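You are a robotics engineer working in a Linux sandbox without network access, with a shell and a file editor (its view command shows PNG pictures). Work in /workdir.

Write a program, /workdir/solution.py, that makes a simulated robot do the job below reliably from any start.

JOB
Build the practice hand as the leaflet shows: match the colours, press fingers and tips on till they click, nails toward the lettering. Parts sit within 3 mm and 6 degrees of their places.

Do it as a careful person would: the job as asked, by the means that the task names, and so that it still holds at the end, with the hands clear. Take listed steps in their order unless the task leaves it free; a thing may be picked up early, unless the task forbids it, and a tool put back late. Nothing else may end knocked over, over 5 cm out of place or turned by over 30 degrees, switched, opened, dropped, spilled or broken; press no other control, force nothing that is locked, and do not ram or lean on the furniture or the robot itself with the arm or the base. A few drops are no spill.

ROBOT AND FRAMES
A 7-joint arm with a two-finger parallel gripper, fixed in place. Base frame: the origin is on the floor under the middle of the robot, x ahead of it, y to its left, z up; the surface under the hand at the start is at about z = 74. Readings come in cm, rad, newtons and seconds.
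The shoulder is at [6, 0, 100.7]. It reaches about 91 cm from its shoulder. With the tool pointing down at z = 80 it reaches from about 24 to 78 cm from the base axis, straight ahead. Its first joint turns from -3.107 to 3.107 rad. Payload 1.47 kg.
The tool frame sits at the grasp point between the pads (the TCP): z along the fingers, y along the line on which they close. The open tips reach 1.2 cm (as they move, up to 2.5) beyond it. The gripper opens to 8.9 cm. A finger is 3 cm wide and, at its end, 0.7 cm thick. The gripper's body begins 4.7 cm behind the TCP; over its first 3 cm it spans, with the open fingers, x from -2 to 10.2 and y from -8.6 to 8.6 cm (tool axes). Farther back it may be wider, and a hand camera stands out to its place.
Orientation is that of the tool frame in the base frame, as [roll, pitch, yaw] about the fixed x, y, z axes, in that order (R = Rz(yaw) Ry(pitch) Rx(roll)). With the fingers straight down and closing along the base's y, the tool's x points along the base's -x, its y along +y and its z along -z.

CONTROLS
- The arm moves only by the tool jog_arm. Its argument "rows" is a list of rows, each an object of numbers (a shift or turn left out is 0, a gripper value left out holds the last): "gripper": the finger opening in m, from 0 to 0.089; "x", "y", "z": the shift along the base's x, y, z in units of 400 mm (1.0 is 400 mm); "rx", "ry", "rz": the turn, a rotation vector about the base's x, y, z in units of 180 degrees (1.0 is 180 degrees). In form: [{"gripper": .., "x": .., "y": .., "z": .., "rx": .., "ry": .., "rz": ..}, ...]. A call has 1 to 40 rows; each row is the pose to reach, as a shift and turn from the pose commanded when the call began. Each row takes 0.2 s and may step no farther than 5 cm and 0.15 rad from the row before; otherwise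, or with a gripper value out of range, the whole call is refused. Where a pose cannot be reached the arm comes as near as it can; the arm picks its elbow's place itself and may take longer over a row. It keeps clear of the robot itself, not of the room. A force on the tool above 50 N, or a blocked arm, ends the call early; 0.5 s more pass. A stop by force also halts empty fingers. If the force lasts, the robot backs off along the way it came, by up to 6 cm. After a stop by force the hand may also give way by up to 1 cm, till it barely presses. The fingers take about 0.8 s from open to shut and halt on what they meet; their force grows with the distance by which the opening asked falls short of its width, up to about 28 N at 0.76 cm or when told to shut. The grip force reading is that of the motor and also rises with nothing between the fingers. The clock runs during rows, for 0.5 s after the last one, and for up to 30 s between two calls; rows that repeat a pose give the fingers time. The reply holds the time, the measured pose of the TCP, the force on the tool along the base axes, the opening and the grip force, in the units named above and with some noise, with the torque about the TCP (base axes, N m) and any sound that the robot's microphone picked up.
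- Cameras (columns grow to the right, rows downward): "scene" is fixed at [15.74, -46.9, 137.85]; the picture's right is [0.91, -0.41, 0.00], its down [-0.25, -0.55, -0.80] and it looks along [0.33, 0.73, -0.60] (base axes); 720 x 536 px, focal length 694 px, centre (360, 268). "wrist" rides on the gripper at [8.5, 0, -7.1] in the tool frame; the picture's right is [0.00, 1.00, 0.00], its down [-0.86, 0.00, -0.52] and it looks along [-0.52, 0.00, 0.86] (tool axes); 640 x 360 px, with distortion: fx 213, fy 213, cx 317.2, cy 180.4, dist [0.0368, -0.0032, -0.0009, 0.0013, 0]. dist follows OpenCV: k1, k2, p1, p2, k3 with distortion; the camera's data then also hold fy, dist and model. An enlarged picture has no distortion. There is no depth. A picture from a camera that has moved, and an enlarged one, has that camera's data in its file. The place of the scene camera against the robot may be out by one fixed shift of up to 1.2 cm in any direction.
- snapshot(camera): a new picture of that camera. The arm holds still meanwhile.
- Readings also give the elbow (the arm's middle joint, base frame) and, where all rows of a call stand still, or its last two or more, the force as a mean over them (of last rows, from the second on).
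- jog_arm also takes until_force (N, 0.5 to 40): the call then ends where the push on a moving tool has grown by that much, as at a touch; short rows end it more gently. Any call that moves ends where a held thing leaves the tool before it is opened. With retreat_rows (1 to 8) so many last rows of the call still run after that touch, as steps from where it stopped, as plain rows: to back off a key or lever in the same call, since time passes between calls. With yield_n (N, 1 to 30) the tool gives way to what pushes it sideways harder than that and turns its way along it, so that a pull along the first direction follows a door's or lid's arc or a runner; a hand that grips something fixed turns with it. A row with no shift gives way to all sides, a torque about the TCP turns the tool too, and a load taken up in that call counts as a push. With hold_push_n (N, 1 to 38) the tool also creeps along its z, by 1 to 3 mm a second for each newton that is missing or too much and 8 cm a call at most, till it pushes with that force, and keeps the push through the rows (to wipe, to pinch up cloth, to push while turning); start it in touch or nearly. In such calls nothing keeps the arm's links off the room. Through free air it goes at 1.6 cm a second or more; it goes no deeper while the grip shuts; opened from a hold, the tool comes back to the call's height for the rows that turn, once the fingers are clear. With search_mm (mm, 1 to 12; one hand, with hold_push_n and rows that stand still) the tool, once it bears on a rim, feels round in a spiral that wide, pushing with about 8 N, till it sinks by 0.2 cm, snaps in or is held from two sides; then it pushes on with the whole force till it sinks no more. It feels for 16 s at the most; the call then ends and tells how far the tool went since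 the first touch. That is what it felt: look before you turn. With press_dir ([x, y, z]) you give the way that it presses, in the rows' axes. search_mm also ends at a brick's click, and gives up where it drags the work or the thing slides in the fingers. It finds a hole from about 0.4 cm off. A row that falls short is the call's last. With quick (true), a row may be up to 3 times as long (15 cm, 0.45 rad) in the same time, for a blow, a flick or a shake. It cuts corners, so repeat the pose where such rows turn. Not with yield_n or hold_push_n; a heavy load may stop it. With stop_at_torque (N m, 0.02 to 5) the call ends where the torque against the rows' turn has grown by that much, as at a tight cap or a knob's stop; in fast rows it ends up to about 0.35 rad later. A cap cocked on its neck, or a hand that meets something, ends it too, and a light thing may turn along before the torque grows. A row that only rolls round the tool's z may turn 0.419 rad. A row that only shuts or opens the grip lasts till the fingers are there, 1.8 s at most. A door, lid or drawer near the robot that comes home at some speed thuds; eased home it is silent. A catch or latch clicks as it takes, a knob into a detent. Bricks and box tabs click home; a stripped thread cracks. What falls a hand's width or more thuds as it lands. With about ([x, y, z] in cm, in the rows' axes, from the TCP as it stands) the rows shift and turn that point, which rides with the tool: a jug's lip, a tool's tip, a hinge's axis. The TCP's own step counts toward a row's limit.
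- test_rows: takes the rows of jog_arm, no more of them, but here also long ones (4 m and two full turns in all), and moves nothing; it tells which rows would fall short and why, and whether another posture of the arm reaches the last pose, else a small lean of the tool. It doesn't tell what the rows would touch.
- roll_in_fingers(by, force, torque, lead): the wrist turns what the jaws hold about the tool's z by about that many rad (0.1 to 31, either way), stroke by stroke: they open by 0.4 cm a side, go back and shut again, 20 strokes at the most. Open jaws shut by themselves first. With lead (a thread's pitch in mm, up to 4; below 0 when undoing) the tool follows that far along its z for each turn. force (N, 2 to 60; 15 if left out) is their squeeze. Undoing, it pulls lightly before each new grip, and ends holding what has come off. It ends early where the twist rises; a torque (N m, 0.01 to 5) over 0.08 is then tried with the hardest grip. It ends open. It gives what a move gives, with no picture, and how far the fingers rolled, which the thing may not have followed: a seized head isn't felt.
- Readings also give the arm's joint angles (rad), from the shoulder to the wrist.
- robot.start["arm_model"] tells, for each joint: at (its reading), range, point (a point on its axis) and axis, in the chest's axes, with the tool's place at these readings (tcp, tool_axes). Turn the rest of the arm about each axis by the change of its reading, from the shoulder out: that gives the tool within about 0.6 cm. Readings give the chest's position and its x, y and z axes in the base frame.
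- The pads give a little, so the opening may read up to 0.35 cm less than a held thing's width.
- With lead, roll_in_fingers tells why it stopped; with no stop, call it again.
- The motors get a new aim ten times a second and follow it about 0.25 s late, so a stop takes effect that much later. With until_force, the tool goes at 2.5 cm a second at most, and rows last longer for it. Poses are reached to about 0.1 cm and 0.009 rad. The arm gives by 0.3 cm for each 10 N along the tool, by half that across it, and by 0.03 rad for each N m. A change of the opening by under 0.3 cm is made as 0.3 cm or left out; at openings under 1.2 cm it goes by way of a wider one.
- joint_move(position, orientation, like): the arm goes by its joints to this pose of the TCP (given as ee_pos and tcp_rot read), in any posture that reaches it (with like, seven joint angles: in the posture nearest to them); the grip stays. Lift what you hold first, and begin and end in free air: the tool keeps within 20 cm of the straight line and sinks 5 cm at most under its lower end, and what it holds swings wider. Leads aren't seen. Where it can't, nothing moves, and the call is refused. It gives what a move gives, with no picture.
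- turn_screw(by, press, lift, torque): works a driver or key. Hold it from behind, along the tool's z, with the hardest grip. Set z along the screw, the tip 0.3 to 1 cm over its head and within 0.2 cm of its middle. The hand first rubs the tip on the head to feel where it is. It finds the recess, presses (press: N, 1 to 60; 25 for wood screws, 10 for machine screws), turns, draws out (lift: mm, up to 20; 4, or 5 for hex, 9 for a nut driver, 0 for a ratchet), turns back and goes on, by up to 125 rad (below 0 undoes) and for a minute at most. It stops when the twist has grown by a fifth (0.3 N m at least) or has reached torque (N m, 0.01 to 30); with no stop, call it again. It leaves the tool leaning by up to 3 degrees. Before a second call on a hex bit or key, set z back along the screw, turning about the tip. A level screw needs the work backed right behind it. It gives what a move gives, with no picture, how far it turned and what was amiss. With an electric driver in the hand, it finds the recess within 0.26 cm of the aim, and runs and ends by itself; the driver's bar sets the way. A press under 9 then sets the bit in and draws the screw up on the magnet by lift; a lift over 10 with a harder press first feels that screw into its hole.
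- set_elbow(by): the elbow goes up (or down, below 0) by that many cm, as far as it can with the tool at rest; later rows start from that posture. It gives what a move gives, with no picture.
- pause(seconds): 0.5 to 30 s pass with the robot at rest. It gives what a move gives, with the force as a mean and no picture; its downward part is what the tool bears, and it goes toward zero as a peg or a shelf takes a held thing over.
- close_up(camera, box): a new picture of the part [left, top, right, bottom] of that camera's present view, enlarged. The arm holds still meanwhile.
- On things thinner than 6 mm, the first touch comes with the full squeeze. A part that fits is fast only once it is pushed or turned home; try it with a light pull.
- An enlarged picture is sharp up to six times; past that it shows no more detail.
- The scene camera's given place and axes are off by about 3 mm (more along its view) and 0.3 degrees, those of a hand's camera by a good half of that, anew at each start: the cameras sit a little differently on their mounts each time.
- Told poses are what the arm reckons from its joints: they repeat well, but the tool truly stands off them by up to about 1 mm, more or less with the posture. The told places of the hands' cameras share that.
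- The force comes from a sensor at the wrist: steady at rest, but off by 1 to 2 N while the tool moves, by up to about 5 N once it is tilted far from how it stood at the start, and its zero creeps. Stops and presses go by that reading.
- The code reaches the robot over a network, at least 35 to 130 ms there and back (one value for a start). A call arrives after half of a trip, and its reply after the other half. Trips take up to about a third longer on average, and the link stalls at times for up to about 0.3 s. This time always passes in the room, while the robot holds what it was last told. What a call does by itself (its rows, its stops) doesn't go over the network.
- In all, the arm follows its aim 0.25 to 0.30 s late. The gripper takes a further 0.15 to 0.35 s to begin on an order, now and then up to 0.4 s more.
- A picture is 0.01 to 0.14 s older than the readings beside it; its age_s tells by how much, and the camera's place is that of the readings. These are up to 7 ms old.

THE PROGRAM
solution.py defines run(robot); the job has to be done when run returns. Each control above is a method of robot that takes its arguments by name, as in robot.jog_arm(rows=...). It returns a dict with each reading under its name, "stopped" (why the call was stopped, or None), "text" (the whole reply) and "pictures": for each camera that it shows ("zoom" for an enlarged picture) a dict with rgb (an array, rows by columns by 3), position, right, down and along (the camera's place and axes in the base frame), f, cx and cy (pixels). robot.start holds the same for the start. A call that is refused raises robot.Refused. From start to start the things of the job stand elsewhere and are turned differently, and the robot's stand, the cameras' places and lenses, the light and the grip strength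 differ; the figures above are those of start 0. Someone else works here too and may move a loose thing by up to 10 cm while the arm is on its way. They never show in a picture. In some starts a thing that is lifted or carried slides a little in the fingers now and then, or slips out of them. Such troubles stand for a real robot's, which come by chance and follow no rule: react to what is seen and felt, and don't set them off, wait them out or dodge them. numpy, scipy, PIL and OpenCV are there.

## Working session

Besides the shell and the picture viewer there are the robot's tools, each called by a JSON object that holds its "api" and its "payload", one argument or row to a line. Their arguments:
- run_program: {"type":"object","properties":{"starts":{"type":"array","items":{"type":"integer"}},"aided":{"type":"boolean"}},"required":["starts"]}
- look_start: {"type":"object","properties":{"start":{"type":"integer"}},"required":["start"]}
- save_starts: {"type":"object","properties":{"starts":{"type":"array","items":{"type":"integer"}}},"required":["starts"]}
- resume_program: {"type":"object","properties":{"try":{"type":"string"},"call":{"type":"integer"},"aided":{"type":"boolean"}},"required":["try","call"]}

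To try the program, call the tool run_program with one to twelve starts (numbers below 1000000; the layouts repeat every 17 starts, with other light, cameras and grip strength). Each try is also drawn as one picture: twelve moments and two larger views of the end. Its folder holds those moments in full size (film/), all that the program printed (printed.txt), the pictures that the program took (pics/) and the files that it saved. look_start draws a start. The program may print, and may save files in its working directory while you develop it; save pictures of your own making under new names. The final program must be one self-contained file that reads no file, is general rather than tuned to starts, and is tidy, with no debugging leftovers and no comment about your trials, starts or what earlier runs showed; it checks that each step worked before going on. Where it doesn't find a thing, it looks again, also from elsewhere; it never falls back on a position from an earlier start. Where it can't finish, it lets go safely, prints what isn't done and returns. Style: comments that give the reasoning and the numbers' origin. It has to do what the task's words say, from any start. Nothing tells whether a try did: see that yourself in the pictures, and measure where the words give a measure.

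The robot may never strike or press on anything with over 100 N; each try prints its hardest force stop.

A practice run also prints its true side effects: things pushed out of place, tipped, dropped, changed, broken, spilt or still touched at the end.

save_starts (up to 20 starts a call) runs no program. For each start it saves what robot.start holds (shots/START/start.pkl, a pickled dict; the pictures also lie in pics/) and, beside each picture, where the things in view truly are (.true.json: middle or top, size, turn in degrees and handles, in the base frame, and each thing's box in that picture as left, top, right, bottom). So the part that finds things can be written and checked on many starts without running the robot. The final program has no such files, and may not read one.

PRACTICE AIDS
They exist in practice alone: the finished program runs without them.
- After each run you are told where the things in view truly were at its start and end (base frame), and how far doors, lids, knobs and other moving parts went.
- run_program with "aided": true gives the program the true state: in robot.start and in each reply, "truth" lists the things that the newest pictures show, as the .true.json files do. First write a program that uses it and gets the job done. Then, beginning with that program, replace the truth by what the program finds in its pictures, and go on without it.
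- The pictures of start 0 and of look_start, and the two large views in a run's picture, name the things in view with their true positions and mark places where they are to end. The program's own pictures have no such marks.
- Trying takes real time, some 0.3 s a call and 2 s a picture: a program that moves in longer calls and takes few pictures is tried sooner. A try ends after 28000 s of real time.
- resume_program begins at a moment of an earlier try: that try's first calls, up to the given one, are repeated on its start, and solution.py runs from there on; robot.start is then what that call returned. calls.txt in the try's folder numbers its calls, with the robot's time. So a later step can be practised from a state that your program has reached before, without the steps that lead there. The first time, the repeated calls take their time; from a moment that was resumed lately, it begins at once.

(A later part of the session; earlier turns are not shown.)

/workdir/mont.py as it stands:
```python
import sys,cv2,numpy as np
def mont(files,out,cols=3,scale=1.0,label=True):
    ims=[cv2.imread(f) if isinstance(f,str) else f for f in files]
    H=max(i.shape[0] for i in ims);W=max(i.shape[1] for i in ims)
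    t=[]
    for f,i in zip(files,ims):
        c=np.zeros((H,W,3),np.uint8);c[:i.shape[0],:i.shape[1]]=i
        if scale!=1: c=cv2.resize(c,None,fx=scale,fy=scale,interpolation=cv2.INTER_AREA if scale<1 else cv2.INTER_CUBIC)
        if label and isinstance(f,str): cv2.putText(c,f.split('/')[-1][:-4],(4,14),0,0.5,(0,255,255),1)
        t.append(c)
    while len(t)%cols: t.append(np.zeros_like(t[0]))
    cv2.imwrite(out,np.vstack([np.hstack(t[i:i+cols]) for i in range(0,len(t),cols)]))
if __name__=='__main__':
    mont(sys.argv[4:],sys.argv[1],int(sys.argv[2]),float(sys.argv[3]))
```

View /workdir/view/a.png

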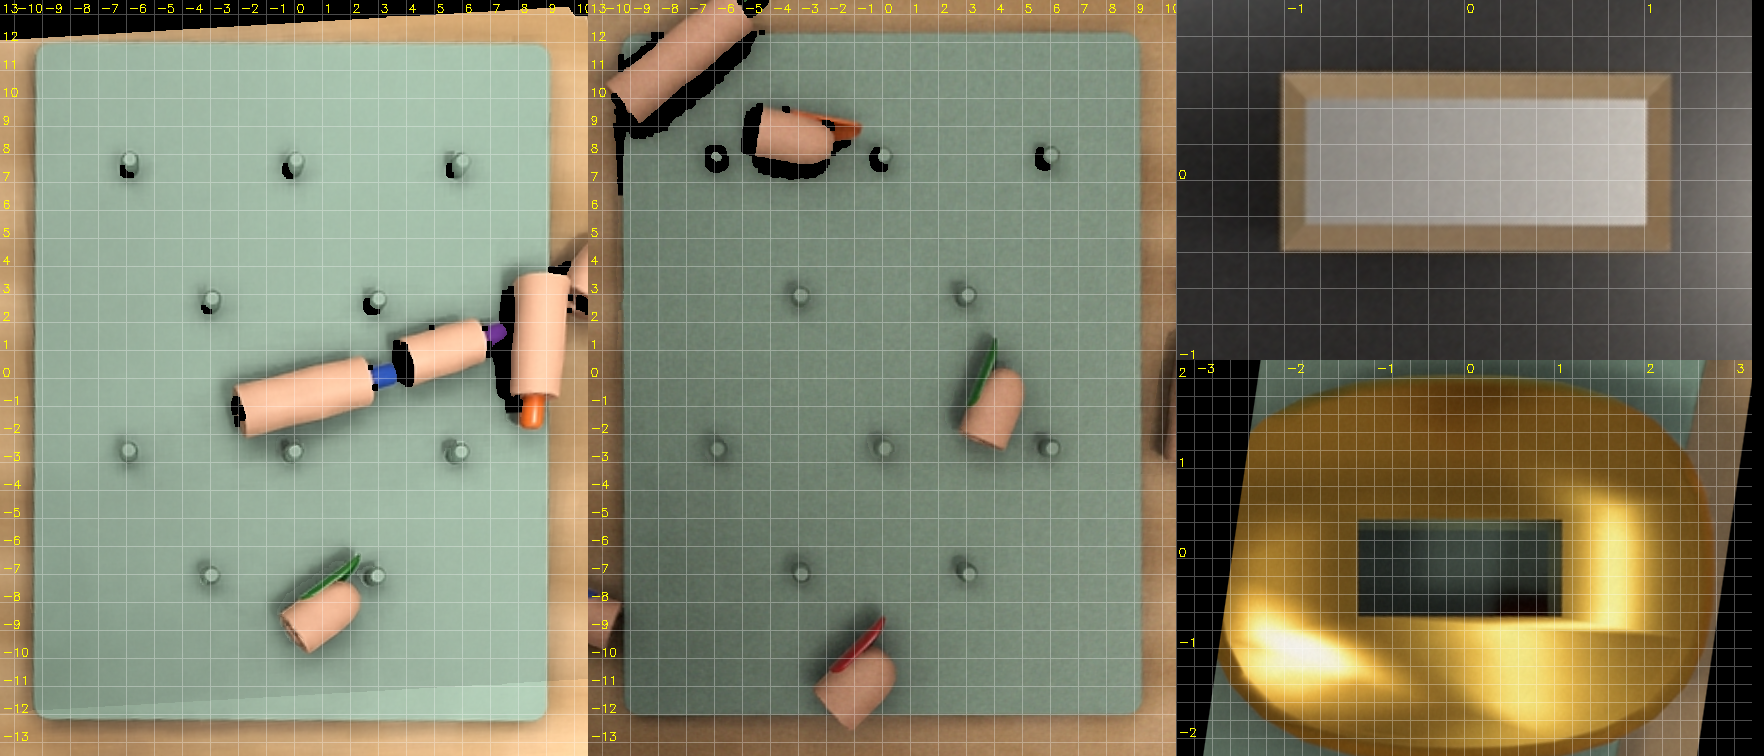

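View /workdir/view/b.png

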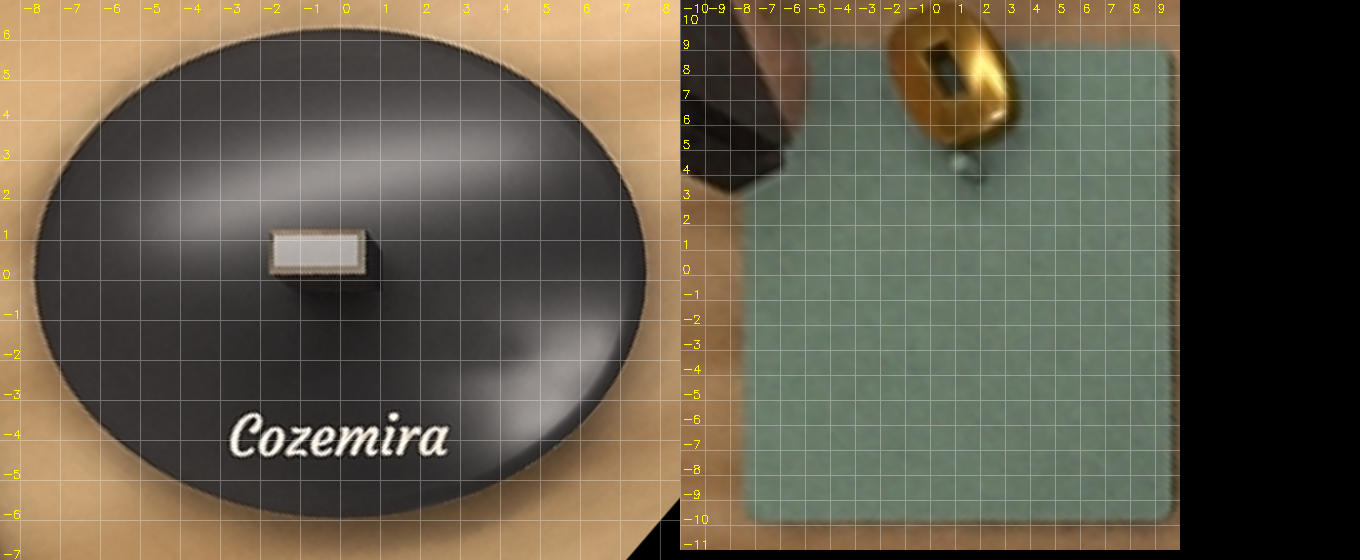

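```bash
cd /workdir; cat > src/a_head.py <<'EOF'
"""Builds the practice hand of the leaflet: ring, palm, thumb, its tip, fingers, tips.

Units are cm, degrees and newtons; a pose is a 4 x 4 matrix in the robot's base frame.
"""
import itertools

import cv2
import numpy as np
from scipy.spatial import ConvexHull
from scipy.spatial.transform import Rotation

X, Y, Z = np.eye(3)


# ---------------------------------------------------------------- poses

def turn(axis, degrees):
    """The pose that turns about a unit axis through the origin."""
    return frame(cv2.Rodrigues(np.radians(degrees) * np.asarray(axis, float))[0])


def frame(axes=None, origin=(0, 0, 0)):
    pose = np.eye(4)
    if axes is not None:
        pose[:3, :3] = axes
    pose[:3, 3] = origin
    return pose


def shift(*xyz):
    return frame(origin=xyz[0] if len(xyz) == 1 else xyz)


def inverse(pose):
    return frame(pose[:3, :3].T, -pose[:3, :3].T @ pose[:3, 3])


def carry(pose, points):
    return np.asarray(points, float) @ pose[:3, :3].T + pose[:3, 3]


def unit(vector):
    return vector / np.maximum(np.linalg.norm(vector, axis=-1, keepdims=True), 1e-12)


def rotvec(axes):
    return Rotation.from_matrix(axes[:3, :3]).as_rotvec()


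def heading(vector):
    return np.degrees(np.arctan2(vector[1], vector[0]))


def angle(a, b):
    return np.degrees(np.arccos(np.clip(unit(a) @ unit(b), -1, 1)))


def wrap(degrees):
    return (degrees + 180) % 360 - 180


def nudge(pose, step, about):
    """The pose shifted by step[:3] and turned by the rotation vector step[3:] about a point."""
    return shift(about + step[:3]) @ frame(cv2.Rodrigues(step[3:])[0]) @ shift(-about) @ pose


def upright(origin, yaw):
    return shift(origin) @ turn(Z, yaw)


def lying(origin, towards, roll=0.0):
    """A pose whose z is level and points to the heading; with no roll its -y is on top."""
    return shift(origin) @ turn(Z, towards - 90) @ turn(X, -90) @ turn(Z, roll)
EOF
cat > src/b_shapes.py <<'EOF'


# ---------------------------------------------------------------- shapes

class Solid:
    """A rigid shape: a union of convex pieces (colour, corners), and sharp edges on its faces
    (start, end, the face's normal) that show within its outline."""

    def __init__(self, pieces, creases=()):
        self.colours = [colour for colour, _ in pieces]
        self.corners = [np.asarray(corners, float) for _, corners in pieces]
        self.creases = list(creases)
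        self.planes = [np.unique(ConvexHull(c).equations.round(4), axis=0).astype(np.float32)
                       for c in self.corners]
        self.balls = [(c.mean(0), np.linalg.norm(c - c.mean(0), axis=1).max())
                      for c in self.corners]
        self.points = np.vstack(self.corners)
        self.middle = (self.points.min(0) + self.points.max(0)) / 2
        self.radius = np.linalg.norm(self.points - self.middle, axis=1).max()

    def cast(self, pose, eye, rays):
        """How far each unit ray goes till it meets the shape, and which piece it meets."""
        eye, rays = carry(inverse(pose), eye), rays @ pose[:3, :3]
        depth, met = np.full(len(rays), np.inf), np.full(len(rays), -1)
        for piece, (planes, (centre, radius)) in enumerate(zip(self.planes, self.balls)):
            along = rays @ (centre - eye)
            near = np.flatnonzero(np.sum((centre - eye) ** 2) - along ** 2 < radius ** 2)
            if not len(near):
                continue
            slope = rays[near].astype(np.float32) @ planes[:, :3].T
            slope[np.abs(slope) < 1e-7] = 1e-7
            reach = -(planes[:, :3] @ eye + planes[:, 3]).astype(np.float32) / slope
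            enter = np.where(slope < 0, reach, -np.inf).max(1)
            leave = np.where(slope > 0, reach, np.inf).min(1)
            hit = (enter < leave) & (enter > 0) & (enter < depth[near])
            depth[near[hit]], met[near[hit]] = enter[hit], piece
        return depth, met


def oval(z, a, b=None, x=0.0, power=2.0, count=24):
    """A level ring of points; a power over 2 makes it squarer than an ellipse."""
    t = np.arange(count) * 2 * np.pi / count
    c, s = (np.sign(v) * np.abs(v) ** (2 / power) for v in (np.cos(t), np.sin(t)))
    return np.column_stack([x + a * c, (a if b is None else b) * s, np.full(count, float(z))])


def block(xs, ys, zs):
    return np.array(list(itertools.product(xs, ys, zs)), float)


def loft(colour, rings):
    return [(colour, np.vstack(pair)) for pair in zip(rings, rings[1:])]


def rectangle(a, b, z, normal):
    corners = np.array([[a, b, z], [-a, b, z], [-a, -b, z], [a, -b, z]], float)
    return [(corners[i - 1], corners[i], normal) for i in range(4)]


def peg(colour, x, z, radius=None, height=None):
    radius, height = radius or PEG_RADIUS, height or PEG_HEIGHT
    return colour, np.vstack([oval(z, radius, x=x, count=16),
                              oval(z + height - PEG_CHAMFER[1], radius, x=x, count=16),
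                              oval(z + height, radius - PEG_CHAMFER[0], x=x, count=16)])


# The kit's sizes, measured in enlarged pictures.  Each part has its origin in the middle of
# its underside and z up as it is built in; the nails and the lettering face -y.
COLOURS = ("red", "orange", "green", "blue", "purple")
PEG_RADIUS, PEG_HEIGHT, PEG_CHAMFER = 0.38, 1.0, (0.13, 0.16)
FINGER_LENGTH = dict(red=2.3, orange=4.3, green=5.5, blue=4.8, purple=2.9)
FINGER_RADII = dict(red=(1.08, 0.95), orange=(0.95, 0.86), green=(0.95, 0.86),
                    blue=(0.95, 0.86), purple=(0.88, 0.78))      # at the foot and at the top
FINGER_SWELL = (-0.02, 0.03)           # off that taper at 0.28 and 0.62 of the length
TIP_RADIUS = dict(red=0.95, orange=0.86, green=0.86, blue=0.86, purple=0.78)
TIP_PROFILE = ((0.05, 1.0), (1.5, 1.02), (2.05, 0.93), (2.52, 0.64), (2.76, 0.22))
NAIL_OUTLINE = ((0.9, 0.35), (1.2, 0.7), (1.8, 0.8), (2.6, 0.78), (3.2, 0.52), (3.55, 0.15))
NAIL_RISE, NAIL_BEND, NAIL_THICK = 0.1, 0.5, 0.1
PALM_PEGS = dict(red=(-6.15, 5.7), orange=(-3.24, 9.1), green=(-1.08, 9.1),
                 blue=(1.08, 9.1), purple=(3.24, 9.1))            # x and z of their feet
PALM_PROFILE = ((0.0, 2.55, 1.8), (1.2, 2.55, 1.75), (2.5, 2.7, 1.65), (3.5, 3.15, 1.6),
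                (5.5, 4.05, 1.45), (7.3, 4.4, 1.3), (8.9, 4.5, 1.15), (9.1, 4.4, 1.1))
PALM_POWER = 2.3
STUMP_PROFILE = ((2.0, -2.0, 0.7, 0.7), (3.7, -4.3, 1.4, 1.15), (4.8, -5.55, 1.4, 1.15),
                 (5.7, -6.15, 1.1, 1.1))                          # z, x, and the half axes
RING_SIZE, RING_POWER, RING_CHAMFER = (2.9, 2.2, 1.4), 2.6, 0.15
SLOT = (1.15, 0.55)
BASE_SIZE = (7.75, 6.2, 1.6)
POST, POST_CHAMFER = (1.1, 0.5, 5.4), 0.15
BOARD_THICK = 0.8


def finger_solid(colour):
    length, (foot, top) = FINGER_LENGTH[colour], FINGER_RADII[colour]
    waist, knuckle = (oval(s * length, foot + (top - foot) * s + swell)
                      for s, swell in zip((0.28, 0.62), FINGER_SWELL))
    return Solid([("skin", np.vstack([oval(0, foot - 0.04), oval(0.05, foot), waist])),
                  ("skin", np.vstack([waist, knuckle, oval(length - 0.05, top),
                                      oval(length, top - 0.04)])),
                  peg(colour, 0, length)])


def tip_solid(colour):
    r = TIP_RADIUS[colour]
    body = np.vstack([oval(0, r - 0.04)] + [oval(z, r * k) for z, k in TIP_PROFILE])

    def nail_line(across):
        return [[across * half * r, -r - NAIL_RISE + inner + NAIL_BEND * r * (across * half) ** 2, z]
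                for z, half in NAIL_OUTLINE for inner in (0, NAIL_THICK)]

    return Solid([("skin", body)] + loft(colour, [nail_line(t) for t in np.linspace(-1, 1, 5)]))


def palm_solid():
    return Solid(loft("skin", [oval(z, a, b, power=PALM_POWER, count=32)
                               for z, a, b in PALM_PROFILE])
                 + loft("skin", [oval(z, a, b, x) for z, x, a, b in STUMP_PROFILE])
                 + [peg(colour, x, z) for colour, (x, z) in PALM_PEGS.items()])


def ring_solid():
    a, b, height = RING_SIZE
    rings = [oval(z, a - inset, b - inset, power=RING_POWER, count=40) for z, inset in (
        (0, RING_CHAMFER), (RING_CHAMFER, 0), (height - RING_CHAMFER, 0), (height, RING_CHAMFER))]
    return Solid([("gold", np.vstack(rings))],
                 rectangle(*SLOT, height, Z) + rectangle(*SLOT, 0, -Z))


def base_solid():
    a, b, height = BASE_SIZE
    x, y, top = POST
    c = POST_CHAMFER
    disc = np.vstack([oval(0, a - 0.3, b - 0.3, count=64), oval(height, a, b, count=64)])
    post = np.vstack([block((-x, x), (-y, y), (height, top - c)),
                      block((c - x, x - c), (c - y, y - c), (top,))])
    return Solid([("black", disc), (None, post)],
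                 rectangle(x - c, y - c, top, Z) + rectangle(x, y, top - c, Z))


def board_solid(a, b, pins, pin_radius, pin_height):
    return Solid([("board", block((-a, a), (-b, b), (0, BOARD_THICK)))]
                 + [(None, peg(None, x, BOARD_THICK, pin_radius, pin_height)[1] + [0, y, 0])
                    for x, y in pins])
EOF
cat > src/c_vision.py <<'EOF'


# ---------------------------------------------------------------- pictures

def ramp(value, low, high):
    """0 at low, 1 at high (either may be the greater one)."""
    return np.clip((value - low) / (high - low), 0, 1)


class View:
    """An undistorted picture with its camera's pose (x right, y down, z along)."""

    def __init__(self, picture, pose):
        self.rgb = cv2.GaussianBlur(picture["rgb"].astype(np.float32), (0, 0), 0.7)
        self.pose, self.eye = pose, pose[:3, 3]
        self.f, self.centre = picture["f"], np.array([picture["cx"], picture["cy"]])
        self.size = np.array(self.rgb.shape[1::-1])
        self.maps = {}

    def project(self, points):
        local = (np.asarray(points, float) - self.eye) @ self.pose[:3, :3]
        return self.centre + self.f * local[..., :2] / np.maximum(local[..., 2:], 1e-3)

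    def rays(self, pixels):
        flat = (np.asarray(pixels, float) - self.centre) / self.f
        return unit(np.concatenate([flat, np.ones_like(flat[..., :1])], -1)) @ self.pose[:3, :3].T

    def on_level(self, pixels, z):
        rays = self.rays(pixels)
        return self.eye + rays * (z - self.eye[2]) / np.minimum(rays[..., 2:], -1e-3)

    def scale(self, point):
        """Pixels to the cm at a point."""
        return self.f / max((point - self.eye) @ self.pose[:3, 2], 1e-3)

    def shows(self, pixels, margin=0):
        return np.all((pixels >= margin) & (pixels < self.size - margin), axis=-1)

    def read(self, image, pixels):
        """The image at a two-dimensional array of places; pixel i spans i to i + 1."""
        return cv2.remap(image, (pixels - 0.5).astype(np.float32), None, cv2.INTER_LINEAR,
                         borderMode=cv2.BORDER_REPLICATE)

    def share(self, colour):
        """How surely each pixel has a colour, 0 to 1.  The ratios u = ln(R/G) and v = ln(G/B)
        do not change with shade; the limits lie between the materials' measured clusters."""
        if colour not in self.maps:
            if "logs" not in self.maps:
                self.maps["logs"] = cv2.split(np.log(cv2.GaussianBlur(self.rgb, (0, 0), 0.7) + 6))
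            r, g, b = self.maps["logs"]
            u, v = r - g, g - b
            # Skin is pinker than wood by 0.13.  Where the red clips, the blue alone tells.
            pink = np.maximum(u - 0.7 * v, ramp(r, 5.48, 5.55) * (0.29 - v))
            lit = ramp(np.maximum(np.maximum(r, g), b), 3.3, 3.7)
            rules = dict(
                red=lambda: (ramp(u, 0.5, 0.75), ramp(v / (abs(u) + 0.01), 0.5, 0.3),
                             ramp(v, -0.45, -0.25), lit),
                orange=lambda: (ramp(u - 0.12 * v, 0.42, 0.56), lit,
                                ramp(v / (abs(u) + 0.01), 0.3, 0.5)),
                green=lambda: (ramp(u, 0.05, -0.1), ramp(v - u, 0.45, 0.7), ramp(v, 0.15, 0.3)),
                blue=lambda: (ramp(v, -0.05, -0.3), ramp(u, 0.15, 0.0)),
                purple=lambda: (ramp(v, -0.02, -0.25), ramp(u, 0.05, 0.2),
                                ramp(u + 2 * v, 0.6, 0.3)),
                gold=lambda: (ramp(v - u, 0.2, 0.4), ramp(v, 0.45, 0.6), ramp(u, -0.12, -0.02)),
                board=lambda: (ramp(u, 0.02, -0.08), ramp(v - u, 0.7, 0.45), ramp(v, -0.1, 0.03)),
                skin=lambda: (ramp(pink, 0.03, 0.1), ramp(u, 0.7, 0.5), ramp(v, -0.02, 0.1),
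                              ramp(r, 3.9, 4.3)),
                wood=lambda: (ramp(abs(u - 0.7 * v), 0.16, 0.08), ramp(v, 0.15, 0.25),
                              ramp(v, 0.75, 0.6), ramp(r, 3.9, 4.3)),
                white=lambda: (ramp(abs(u - 0.04), 0.12, 0.08), ramp(abs(v - 0.06), 0.17, 0.1),
                               ramp(g, 4.2, 4.5)),
                black=lambda: (np.maximum(ramp(r, 4.4, 4.0), ramp(v, 0.22, 0.12)
                                          * ramp(abs(u - 0.04), 0.13, 0.08)),))
            self.maps[colour] = np.prod(rules[colour](), axis=0)
        return self.maps[colour]

    def blobs(self, colour, least):
        """Pixel lists of a colour's patches of so many pixels at least, the largest first."""
        count, labels, stats, _ = cv2.connectedComponentsWithStats(
            (self.share(colour) > 0.5).astype(np.uint8))
        order = [i for i in 1 + np.argsort(-stats[1:, 4]) if stats[i, 4] >= least]
        return [np.argwhere(labels == i)[:, ::-1] + 0.5 for i in order[:20]]


def first_met(things, eye, rays):
    """Depth and colour of what each ray meets first among things, given as (solid, pose)."""
    depth, colours = np.full(len(rays), np.inf), np.full(len(rays), "", object)
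    for solid, pose in things:
        to = carry(pose, solid.middle) - eye
        if np.any(to @ to - (rays @ to) ** 2 < solid.radius ** 2):
            reach, piece = solid.cast(pose, eye, rays)
            nearer = reach < depth
            depth[nearer] = reach[nearer]
            colours[nearer] = np.array(solid.colours, object)[piece[nearer]]
    return depth, colours


def outline(solid, pose, view, others=()):
    """Points (in the solid's frame) at which its edges should show in a view, with their
    outward normals in the picture and the colour within ("" for a crease)."""
    spacing = max(3.0, view.scale(carry(pose, solid.middle)) * min(solid.radius, 4) / 25)
    points, normals, colours = [], [], []

    def along(corners, pixels, colour):
        steps = np.diff(pixels, axis=0)
        lengths = np.linalg.norm(steps, axis=1)
        ends = np.cumsum(lengths)
        at = np.arange(spacing / 2, ends[-1], max(spacing, ends[-1] / 300))
        edge = np.searchsorted(ends, at)
        part = 1 - (ends[edge] - at) / lengths[edge]
        points.append(corners[edge] + part[:, None] * (corners[edge + 1] - corners[edge]))
        normals.append(unit(steps[edge][:, ::-1] * [1, -1]))
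        colours.extend([colour] * len(at))

    for colour, corners in zip(solid.colours, solid.corners):
        if colour:
            pixels = view.project(carry(pose, corners))
            hull = cv2.convexHull(pixels.astype(np.float32), returnPoints=False)[:, 0]
            hull = np.append(hull, hull[0])
            along(corners[hull], pixels[hull], colour)
    for start, end, normal in solid.creases:
        if unit(view.eye - carry(pose, start)) @ pose[:3, :3] @ normal > 0.2:
            ends = np.array([0.9 * start + 0.1 * end, 0.1 * start + 0.9 * end])
            along(ends, view.project(carry(pose, ends)), "")
    points, normals, colours = np.vstack(points), np.vstack(normals), np.array(colours, object)
    pixels = view.project(carry(pose, points))
    keep = view.shows(pixels, 4)
    points, normals, colours, pixels = points[keep], normals[keep], colours[keep], pixels[keep]
    # An edge shows where its own colour lies just within it, and neither that colour nor
    # anything nearer lies just beyond it.
    away = np.linalg.norm(carry(pose, points) - view.eye, axis=1)
    rays = view.rays(np.vstack([pixels - normals, pixels + 1.5 * normals]))
    depth, met = (a.reshape(2, -1) for a in first_met([(solid, pose), *others], view.eye, rays))
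    edge = (met[0] == colours) & (met[1] != colours) & (depth[1] > away - 0.12)
    keep = np.where(colours == "", depth.min(0) > away - 0.4, edge & (depth[0] > away - 1.5))
    return points[keep], normals[keep], colours[keep]


def find_edges(view, pixels, normals, colours, reach):
    """How far out along each normal the edge lies, within reach pixels (nan where none)."""
    width = 3
    steps = np.arange(-int(reach) - 2 * width, int(reach) + 2 * width + 1)
    places = pixels[:, None] + steps[:, None] * normals[:, None]
    rgb = view.read(view.rgb, places)

    def fall(profile):
        sums = np.cumsum(profile, axis=1)
        means = (sums[:, width:] - sums[:, :-width]) / width
        return means[:, :-width] - means[:, width:]

    middles = steps[width:-width] + 0.5
    change = np.linalg.norm(fall(np.sqrt(rgb)), axis=2)
    score = np.minimum(change / 1.5, 1 + change / 30)      # a crease: any clear step
    for colour in set(colours) - {""}:
        own = colours == colour
        score[own] = fall(view.read(view.share(colour), places[own]))
    score *= (1 - 0.45 * (middles / (reach + 1)) ** 2) * (np.abs(middles) <= reach + 0.5)
    best = score.argmax(1)
    rows = np.arange(len(best))[:, None]
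    # The colour test tells which edge it is; the steepest change beside it tells just where.
    near = np.clip(best[:, None] + np.arange(-2, 3), 0, len(middles) - 1)
    weight = np.linalg.norm(fall(rgb), axis=2)[rows, near]
    weight = np.maximum(weight - 0.6 * weight.max(1, keepdims=True), 1e-6)
    offset = (weight * middles[near]).sum(1) / weight.sum(1)
    found = (score.max(1) > 0.3) & view.shows(pixels + offset[:, None] * normals, 2)
    return np.where(found, offset, np.nan)


def fit(solid, pose, views, prior, others=(), reaches=(0.5, 0.35, 0.2, 0.12, 0.08)):
    """Moves a solid till its edges lie on those of the views.  prior(pose) gives what is known
    beforehand, as errors in standard deviations.  Returns the pose and the share of the edges
    that were found in place (the mean over its colours, so that a peg counts as a body does)."""
    for reach in (*reaches, None):
        about = carry(pose, solid.middle)
        rows, errors, hits = [], [], {}
        for view in views:
            scale = view.scale(about)
            if not view.shows(view.project(about), -scale * solid.radius) or scale > 1000:
                continue
            points, normals, colours = outline(solid, pose, view, others)
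            if len(points) < 8:
                continue
            points = carry(pose, points)
            pixels = view.project(points)
            span = max(2.0, (reach or reaches[-1]) * scale)
            offset = find_edges(view, pixels, normals, colours, span)
            found = np.isfinite(offset)
            offset = np.nan_to_num(offset)
            for colour in set(colours):
                good = found & (np.abs(offset) < max(1.5, 0.05 * scale))
                hits.setdefault(colour, []).extend(good[colours == colour])
            slope = np.stack([np.sum((view.project(points + 0.01 * axis) - pixels) * normals, 1)
                              for axis in (X, Y, Z)], 1) / 0.01
            # Errors of neighbouring points go together: a view counts as 30 points, each good
            # to half a pixel and 0.1 mm, or to a part of the span while that is wide.
            sigma = 0.5 + 0.01 * scale + 0.1 * span
            weight = found * np.sqrt(30 / max(len(points), 30) / (1 + (3 * offset / span) ** 2))
            rows.append(np.hstack([slope, np.cross(points - about, slope)]) * weight[:, None] / sigma)
            errors.append(offset * weight / sigma)
        if not rows:
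            return pose, 0.0
        if reach is None:
            counts = np.sqrt([len(h) for h in hits.values()])
            return pose, float(np.average([np.mean(h) for h in hits.values()], weights=counts))
        known = prior(pose)
        rows.append(np.stack([prior(nudge(pose, 1e-4 * e, about)) - known for e in np.eye(6)], 1) / 1e-4)
        rows.append(np.diag([1, 1, 1, 3, 3, 3]) / reach)       # no leaps beyond what was searched
        errors += [-known, np.zeros(6)]
        pose = nudge(pose, np.linalg.lstsq(np.vstack(rows), np.hstack(errors), rcond=None)[0], about)


def near(guess, cm, degrees):
    """A prior: the pose is within so many cm and degrees of a guess, along the guess's axes."""
    back = inverse(guess)

    def prior(pose):
        local = back @ pose
        return np.hstack([local[:3, 3] / cm, np.degrees(cv2.Rodrigues(local[:3, :3])[0][:, 0]) / degrees])
    return prior
EOF
cat > build.sh <<'EOF'
#!/bin/bash
cd /workdir; cat src/[a-z]_*.py > ${1:-sol.py}
EOF
chmod +x build.sh; ./build.sh
cat > dev.py <<'EOF'
import pickle,sys,time
import sol
from sol import *
from mont import mont
def V(l):
    p=l['pic'] if 'pic' in l else l
    R=np.array([p['right'],p['down'],p['along']]).T; u,_,vt=np.linalg.svd(R)
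    return View(p,frame(u@vt,p['position']))
def load(run): return pickle.load(open(f'runs/{run}/log.pkl','rb'))
def draw(view,things,others=(),up=1,crop=None):
    im=np.clip(view.rgb[:,:,::-1],0,255).astype(np.uint8)
    im=cv2.resize(im,None,fx=up,fy=up,interpolation=cv2.INTER_CUBIC)
    for i,(s,T) in enumerate(things):
        try: P,n,c=outline(s,T,view,[t for j,t in enumerate(things) if j!=i]+list(others))
        except Exception as e: continue
        for p,cc in zip(view.project(carry(T,P))*up,c):
            im[int(p[1]),int(p[0])]=(255,255,0) if cc in('skin','black','gold','board') else (255,255,255)
            if up>1 or True: im[int(p[1]),min(int(p[0])+1,im.shape[1]-1)]=im[int(p[1]),int(p[0])]
    return im
PAL=dict(red=(0,0,255),orange=(0,128,255),green=(0,200,0),blue=(255,60,0),purple=(200,0,160),gold=(0,255,255),board=(130,130,40),skin=(200,190,255),wood=(30,60,90),white=(255,255,255),black=(60,60,60))
def classes(view):
    S=np.stack([view.share(c) for c in PAL]); im=np.array(list(PAL.values()),np.uint8)[S.argmax(0)]; im[S.max(0)<0.5]=0; return im
EOF
python3 -c "
from dev import *
out=[]
for s in (2,4,8,15):
    L=load(f'007_start{s}')
    out+=[classes(V(L[i])) for i in (0,3,5,6,10)]
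mont([o[:360,:640] for o in out],'view/a.png',5,0.62)
"
```

```text
(no output)
```

View /workdir/view/a.png

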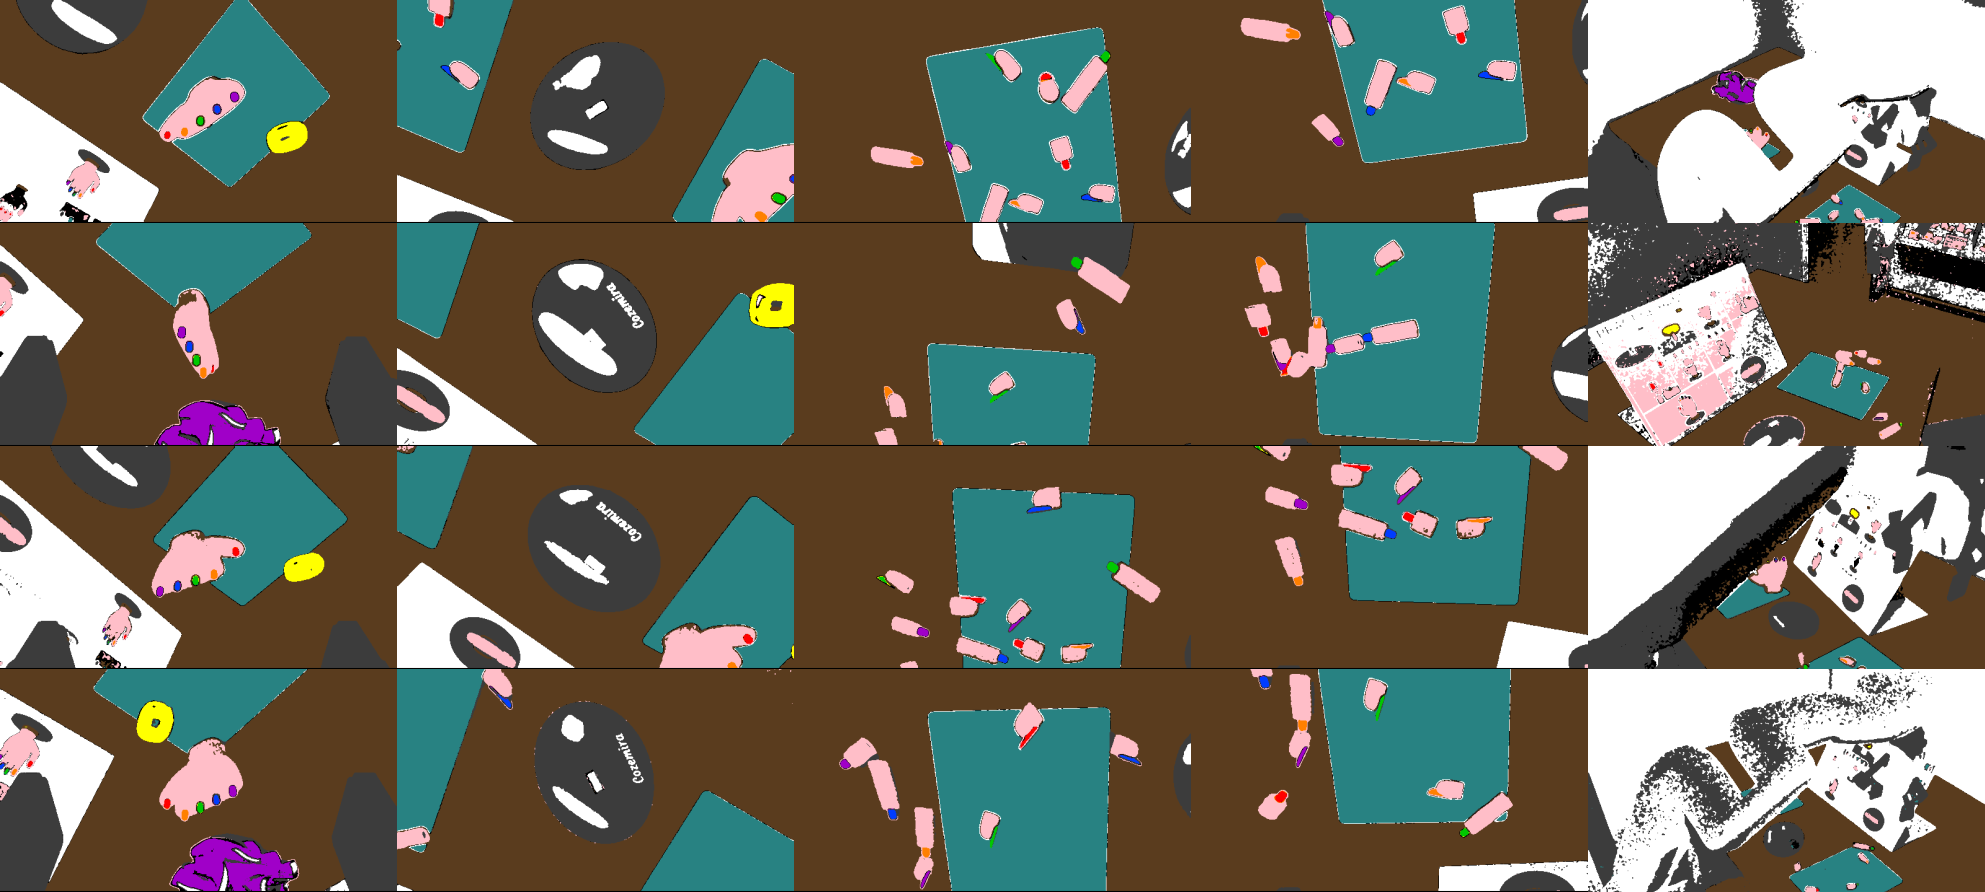

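```bash
cd /workdir; python3 - <<'EOF'
s=open('src/c_vision.py').read()
a=s.index('def find_edges'); b=s.index('def fit(')
s=s[:a]+'''def find_edges(view, pixels, normals, colours, reach, scale):
    """How far out along each normal the edge lies, within reach pixels (nan where none)."""
    width = 2 + int(scale > 50)
    # A body's rim takes on the colour of its surroundings: look up to 1.2 mm within it.
    within = width + 1 + int(0.12 * scale)
    steps = np.arange(-int(reach) - within - width, int(reach) + 3 * width + 1)
    places = pixels[:, None] + steps[:, None] * normals[:, None]
    rgb = view.read(view.rgb, places)

    def sides(profile):
        sums = np.cumsum(profile, axis=1)
        means = (sums[:, width:] - sums[:, :-width]) / width
        return means[:, :-width], means[:, width:]

    middles = steps[width:-width] + 0.5
    change = np.linalg.norm(np.subtract(*sides(np.sqrt(rgb))), axis=2)
    score = change / (change + 0.7)
    for colour in set(colours) - {""}:
        own = colours == colour
        inner, outer = sides(view.read(view.share(colour), places[own]))
        inner = cv2.dilate(inner, np.ones((1, within)), anchor=(within - 1, 0))
        score[own] *= inner - cv2.erode(outer, np.ones((1, width)), anchor=(0, 0))
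    score *= (1 - 0.4 * (middles / (reach + 1)) ** 2) * (np.abs(middles) <= reach + 0.5)
    best = score.argmax(1)
    # The colours tell which edge it is; the steepest change beside it tells just where.
    close = np.clip(best[:, None] + np.arange(-2, 3), 0, len(middles) - 1)
    weight = np.linalg.norm(np.subtract(*sides(rgb)), axis=2)[np.arange(len(best))[:, None], close]
    weight = np.maximum(weight - 0.6 * weight.max(1, keepdims=True), 1e-6)
    offset = (weight * middles[close]).sum(1) / weight.sum(1)
    found = score.max(1) > np.where(colours == "", 0.35, 0.15)
    return np.where(found & view.shows(pixels + offset[:, None] * normals, 2), offset, np.nan)


'''+s[b:]
s=s.replace("find_edges(view, pixels, normals, colours, span)","find_edges(view, pixels, normals, colours, span, scale)")
open('src/c_vision.py','w').write(s)
EOF
cat > src/d_find.py <<'EOF'


# ---------------------------------------------------------------- recognising the parts

class Part:
    """A part of the kit and what is known about it."""

    def __init__(self, kind, colour, solid):
        self.kind, self.colour, self.solid = kind, colour, solid
        self.name = f"{colour} {kind}" if colour else kind
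        self.pose = None          # where it was last seen; None while it is not known
        self.built = False
        # Points well within each piece: they must show the piece's colour from any side.
        self.probes = {}
        for own, corners in zip(solid.colours, solid.corners):
            if own:
                extremes = corners[np.hstack([corners.argmin(0), corners.argmax(0)])]
                self.probes.setdefault(own, []).extend(0.6 * extremes + 0.4 * corners.mean(0))

    def centre(self, pose=None):
        return carry(self.pose if pose is None else pose, self.solid.middle)

    def stands(self):
        return angle(self.pose[:3, 2], Z) < 30


def make_parts():
    """The parts in the order of the leaflet."""
    def both(colours):
        return ([Part("finger", c, finger_solid(c)) for c in colours]
                + [Part("tip", c, tip_solid(c)) for c in colours])
    return ([Part("base", None, base_solid()), Part("ring", None, ring_solid()),
             Part("palm", None, palm_solid())] + both(COLOURS[:1]) + both(COLOURS[1:]))


def resting(part, guess, height_known=0.5):
    """A prior for a part at rest about as guessed: upright on the flat, or lying, perhaps
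    with one end on a pin or on a board's edge."""
    level = part.kind != "ring" and angle(guess[:3, 2], Z) < 30
    up, height = inverse(guess)[:3, :3] @ Z, part.centre(guess)[2]

    def prior(pose):
        lean = pose[:2, 2] / 0.01 if level else (pose[2, :3] - up) / [0.5, 0.5, 0.15]
        return np.append(lean, (part.centre(pose)[2] - height) / height_known)
    return prior


def likeness(part, poses, view):
    """A quick test of many poses: how well the probes show their colours."""
    poses, score = np.array(poses), 0.0
    any_own = np.max([view.share(colour) for colour in part.probes], axis=0)
    for colour, probes in part.probes.items():
        pixels = view.project(np.einsum("nij,pj->npi", poses[:, :3, :3], probes) + poses[:, None, :3, 3])
        # A piece may hide another, so any colour of the part earns half.
        shown = (view.read(view.share(colour), pixels) + view.read(any_own, pixels)) / 2
        share = 1.0 if colour == "skin" else 0.6 / max(len(part.probes) - 1, 1)
        score = score + share * np.mean(shown * view.shows(pixels), axis=1)
    return score / (1.6 if "skin" in part.probes else 0.6)


def patches(view, colour, z, least, most):
    """A colour's patches as points on the level z, those of a fitting area (cm2) only."""
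    for pixels in view.blobs(colour, 6):
        points = view.on_level(pixels, z)
        middle = points.mean(0)
        ray = unit(middle - view.eye)
        area = len(pixels) * (ray @ view.pose[:3, 2]) / view.scale(middle) ** 2
        if least <= area <= most and ray[2] < -0.3:
            yield points


def anchored(poses, anchor, view, pixel):
    """The poses, moved level so that their anchor point shows at a pixel."""
    return [shift(view.on_level(pixel, carry(p, anchor)[2]) - carry(p, anchor)) @ p for p in poses]


def guesses(part, view, floor):
    """Groups of poses for a part on the level floor, a group for each mark of it in a view."""
    headings = range(0, 360, 15)
    if part.kind == "finger":
        anchor = (FINGER_LENGTH[part.colour] + PEG_HEIGHT / 2) * Z
        for points in patches(view, part.colour, floor + 1, 0.08, 1.6):
            pixel = view.project(points).mean(0)
            yield anchored([upright(floor * Z, 0)], anchor, view, pixel)
            yield anchored([lying((floor + 0.95) * Z, h) for h in headings], anchor, view, pixel)
    elif part.kind == "tip":
        anchor = [0, -0.8, 2.4]                        # the middle of what shows of the nail
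        for points in patches(view, part.colour, floor + 1, 0.08, 4.5):
            pixel = view.project(points).mean(0)
            yield anchored([upright(floor * Z, h) for h in headings], anchor, view, pixel)
            for rolls in ((125, -125), (0, 60, -60, 180)):
                yield anchored([lying((floor + 0.9) * Z, h, roll) for h in headings for roll in rolls],
                               anchor, view, pixel)
    elif part.kind == "palm":
        for colour, (x, z) in PALM_PEGS.items():
            anchor = [x, 0, z + PEG_HEIGHT / 2]
            for points in patches(view, colour, floor + 5, 0.08, 1.6):
                pixel = view.project(points).mean(0)
                yield anchored([upright(floor * Z, h) for h in range(0, 360, 5)], anchor, view, pixel)
                yield anchored([lying((floor + 1.4) * Z, h, roll) for h in range(0, 360, 5)
                                for roll in (0, 180)], anchor, view, pixel)
    elif part.kind == "ring":
        for points in patches(view, "gold", floor + 1, 6, 35):
            yield [upright([*points.mean(0)[:2], floor], long_axis(points) + h) for h in (0,)]
            yield [upright([*points.mean(0)[:2], floor], long_axis(points) + 90)]
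    else:
        for points in patches(view, "black", floor + 1, 70, 220):
            yield [upright([*points.mean(0)[:2], floor], long_axis(points))]


def long_axis(points):
    return heading(np.linalg.eigh(np.cov(points[:, :2].T))[1][:, 1])


def search(part, views, floor, others=(), where=None):
    """Poses at which the views show a part, as (quality, pose), the best first.
    where(point) may rule places out."""
    tries = []
    for view in views:
        for poses in guesses(part, view, floor):
            scores = likeness(part, poses, view)
            pose = poses[scores.argmax()]
            if scores.max() > 0.55 and (where is None or where(part.centre(pose))):
                tries.append((scores.max(), pose, view))
    tries.sort(key=lambda t: -t[0])
    fits, begun = [], []
    for _, pose, view in tries:
        if len(begun) < 10 and not any(alike(part, pose, other, 0.4, 12) for other in begun):
            begun.append(pose)
            prior = resting(part, pose)
            pose, quality = fit(part.solid, pose, [view], prior, others, (0.6, 0.5, 0.35, 0.2))
            if quality > 0.3:
                fits.append((quality, pose, prior))
    fits.sort(key=lambda t: -t[0])
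    found, begun = [], []
    for _, pose, prior in fits:
        if len(begun) < 4 and not any(alike(part, pose, other, 0.3, 10) for other in begun):
            begun.append(pose)
            found.append(fit(part.solid, pose, views, prior, others)[::-1])
    return sorted(found, key=lambda t: -t[0])


def alike(part, a, b, cm, degrees):
    """Whether two poses of a part are the same within limits, as far as its shape tells."""
    across = angle(a[:3, 0], b[:3, 0])
    across = dict(finger=0, ring=min(across, 180 - across)).get(part.kind, across)
    return (np.linalg.norm(part.centre(a) - part.centre(b)) < cm
            and max(angle(a[:3, 2], b[:3, 2]), across) < degrees)
EOF
./build.sh; cat > t1.py <<'EOF'
from dev import *
parts=make_parts()
out=[]
for s in (2,4,8,15):
    L=load(f'007_start{s}'); T={t['name']:t for t in L[10]['truth']}
    vs=[V(L[i]) for i in (0,1,2,3,5,6,8,9)]
    th=[]
    for p in parts:
        t0=time.time(); r=search(p,vs,74.4 if p.kind!='base' else 74)
        n={'base':'hand base','ring':'wrist ring','palm':'plastic palm'}.get(p.kind) or ('plastic thumb' if p.name=='red finger' else p.colour+(' pegged finger' if p.kind=='finger' else ' nailed fingertip'))
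        if not r: print(s,p.name,'none'); continue
        q,P=r[0]; th.append((p.solid,P))
        print(s,'%-14s'%p.name,'q %.2f'%q,[round(x[0],2) for x in r[1:] if not alike(p,x[1],P,0.5,15)],np.round(p.centre(P)-T[n]['centre'],2),'tilt %.0f/%d'%(angle(P[:3,2],Z),T[n]['tilt']),'yaw %.0f/%d'%(heading(P[:3,0]),T[n]['yaw']) if p.kind!='finger' else '','%.1fs'%(time.time()-t0))
    out+=[draw(vs[i],th) for i in (1,5,6)]
mont(out,'view/a.png',3)
EOF
python3 t1.py
```

```text
2 base           q 0.81 [] [-0.06 -0.1   0.05] tilt 0/0 yaw 142/-35 0.2s
2 ring           q 0.88 [] [ 0.04  0.48 -0.96] tilt 2/0 yaw 151/-29 0.1s
2 palm           q 0.71 [] [-0.04 -0.19  0.4 ] tilt 0/0 yaw 167/167 1.7s
2 red finger     q 0.92 [0.34] [-0.07  0.01  0.15] tilt 91/94  0.2s
2 red tip        q 0.65 [0.35, 0.25] [ 0.03 -0.03  0.3 ] tilt 0/0 yaw -82/-90 0.3s
2 orange finger  q 0.86 [0.48, 0.45, 0.05] [ 0.08 -0.09  0.05] tilt 91/91  0.2s
2 green finger   q 0.94 [] [ 0.02 -0.04  0.17] tilt 91/91  0.1s
2 blue finger    q 0.84 [0.53] [ 0.05 -0.07  0.23] tilt 91/91  0.1s
2 purple finger  q 0.73 [0.38, 0.21] [-0.    0.02  0.11] tilt 89/92  0.1s
2 orange tip     q 0.77 [0.32, 0.28, 0.1] [-0.   -0.05  0.22] tilt 89/92 yaw -29/-39 0.3s
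2 green tip      q 0.95 [0.49, 0.31, 0.25] [ 0.04 -0.    0.2 ] tilt 89/92 yaw -54/-65 0.3s
2 blue tip       q 0.90 [] [-0.09 -0.02  0.19] tilt 90/92 yaw -16/-24 0.6s
2 purple tip     q 0.86 [0.41, 0.3] [ 0.02 -0.05  0.25] tilt 88/92 yaw -74/-88 0.4s
4 base           q 0.86 [] [ 0.18  0.16 -0.55] tilt 0/0 yaw 119/-62 0.2s
4 ring           q 0.89 [0.36] [ 0.02  0.3  -0.89] tilt 15/15 yaw 165/166 0.1s
4 palm           q 0.58 [] [ 0.03 -0.29  0.23] tilt 0/0 yaw -67/-68 0.8s
4 red finger     q 0.91 [0.6, 0.49] [ 0.16  0.04 -0.24] tilt 87/94  0.1s
4 red tip        q 0.73 [0.63, 0.44, 0.26] [ 0.07  0.   -0.2 ] tilt 87/91 yaw 95/109 0.3s
4 orange finger  q 0.89 [0.4, 0.4, 0.33] [ 0.16  0.08 -0.34] tilt 90/91  0.2s
4 green finger   q 0.96 [0.33] [ 0.11  0.13 -0.46] tilt 90/92  0.1s
4 blue finger    q 0.92 [] [ 0.15  0.1  -0.32] tilt 86/91  0.1s
4 purple finger  q 0.90 [0.25, 0.21] [ 0.13  0.11 -0.32] tilt 89/92  0.1s
4 orange tip     q 0.82 [0.75, 0.48, 0.44] [ 0.19  0.09 -0.31] tilt 90/92 yaw -37/-42 0.3s
4 green tip      q 0.92 [0.86, 0.39] [ 0.21  0.01 -0.24] tilt 93/92 yaw 76/75 0.3s
4 blue tip       q 0.45 [0.37, 0.26, 0.24] [-13.79  54.72   0.56] tilt 102/92 yaw 32/160 0.2s
4 purple tip     q 0.81 [0.66, 0.32, 0.28] [ 0.06  0.06 -0.25] tilt 87/91 yaw 146/158 0.2s
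8 base           q 0.90 [] [0.19 0.13 0.03] tilt 1/0 yaw 131/-50 0.2s
8 ring           q 0.96 [] [-0.08  0.58 -0.56] tilt 14/14 yaw -176/-175 0.1s
8 palm           q 0.78 [] [ 0.19 -0.17  0.6 ] tilt 1/0 yaw 16/17 1.3s
8 red finger     q 0.93 [0.45, 0.34] [0.19 0.1  0.17] tilt 89/88  0.2s
8 red tip        q 0.47 [0.42, 0.2, 0.18] [-1.74  7.89  0.01] tilt 80/93 yaw 24/-147 0.4s
8 orange finger  q 0.80 [0.47, 0.28, 0.23] [0.16 0.02 0.37] tilt 89/91  0.1s
8 green finger   q 0.92 [0.28, 0.27] [0.18 0.04 0.25] tilt 75/77  0.1s
8 blue finger    q 0.93 [0.51] [0.23 0.04 0.15] tilt 83/91  0.1s
8 purple finger  q 0.78 [0.39, 0.35] [0.2  0.08 0.31] tilt 90/92  0.1s
8 orange tip     q 0.87 [0.44, 0.05] [0.2  0.04 0.17] tilt 90/94 yaw -127/-147 0.3s
8 green tip      q 0.40 [0.35, 0.33, 0.3] [-18.52  17.19   1.44] tilt 90/92 yaw 13/8 0.3s
8 blue tip       q 0.95 [0.37, 0.31] [0.22 0.07 0.34] tilt 90/92 yaw 52/45 0.5s
8 purple tip     q 0.77 [0.65, 0.53, 0.36] [0.15 0.01 0.38] tilt 90/92 yaw 88/82 0.4s
15 base           q 0.87 [] [ 0.31  0.02 -0.16] tilt 1/0 yaw 102/-79 0.2s
15 ring           q 0.96 [0.34] [ 0.25  0.43 -0.54] tilt 0/0 yaw 69/-111 0.1s
15 palm           q 0.75 [] [ 0.07 -0.37  0.46] tilt 1/0 yaw -150/-149 1.1s
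15 red finger     q 0.90 [0.45, 0.42, 0.37] [ 0.18  0.08 -0.07] tilt 95/94  0.1s
15 red tip        q 0.88 [0.39, 0.35] [ 0.12  0.04 -0.07] tilt 93/93 yaw 77/79 0.2s
15 orange finger  q 0.91 [0.4, 0.39, 0.24] [ 0.12  0.07 -0.07] tilt 89/91  0.2s
15 green finger   q 0.88 [0.35, 0.34, 0.2] [ 0.09  0.1  -0.08] tilt 92/91  0.1s
15 blue finger    q 0.92 [0.39, 0.22, 0.2] [ 0.1   0.01 -0.02] tilt 90/91  0.2s
15 purple finger  q 0.95 [0.49, 0.26, 0.24] [ 0.12  0.12 -0.07] tilt 86/92  0.2s
15 orange tip     q 0.89 [0.74, 0.52, 0.31] [ 0.11  0.1  -0.04] tilt 89/92 yaw 35/26 0.4s
15 green tip      q 0.86 [0.35] [0.13 0.01 0.02] tilt 89/92 yaw 115/104 0.3s
15 blue tip       q 0.81 [0.31] [ 0.29 -0.02  0.26] tilt 89/91 yaw -158/-149 0.3s
15 purple tip     q 0.86 [0.35, 0.26] [0.06 0.01 0.  ] tilt 86/92 yaw 113/94 0.3s
```

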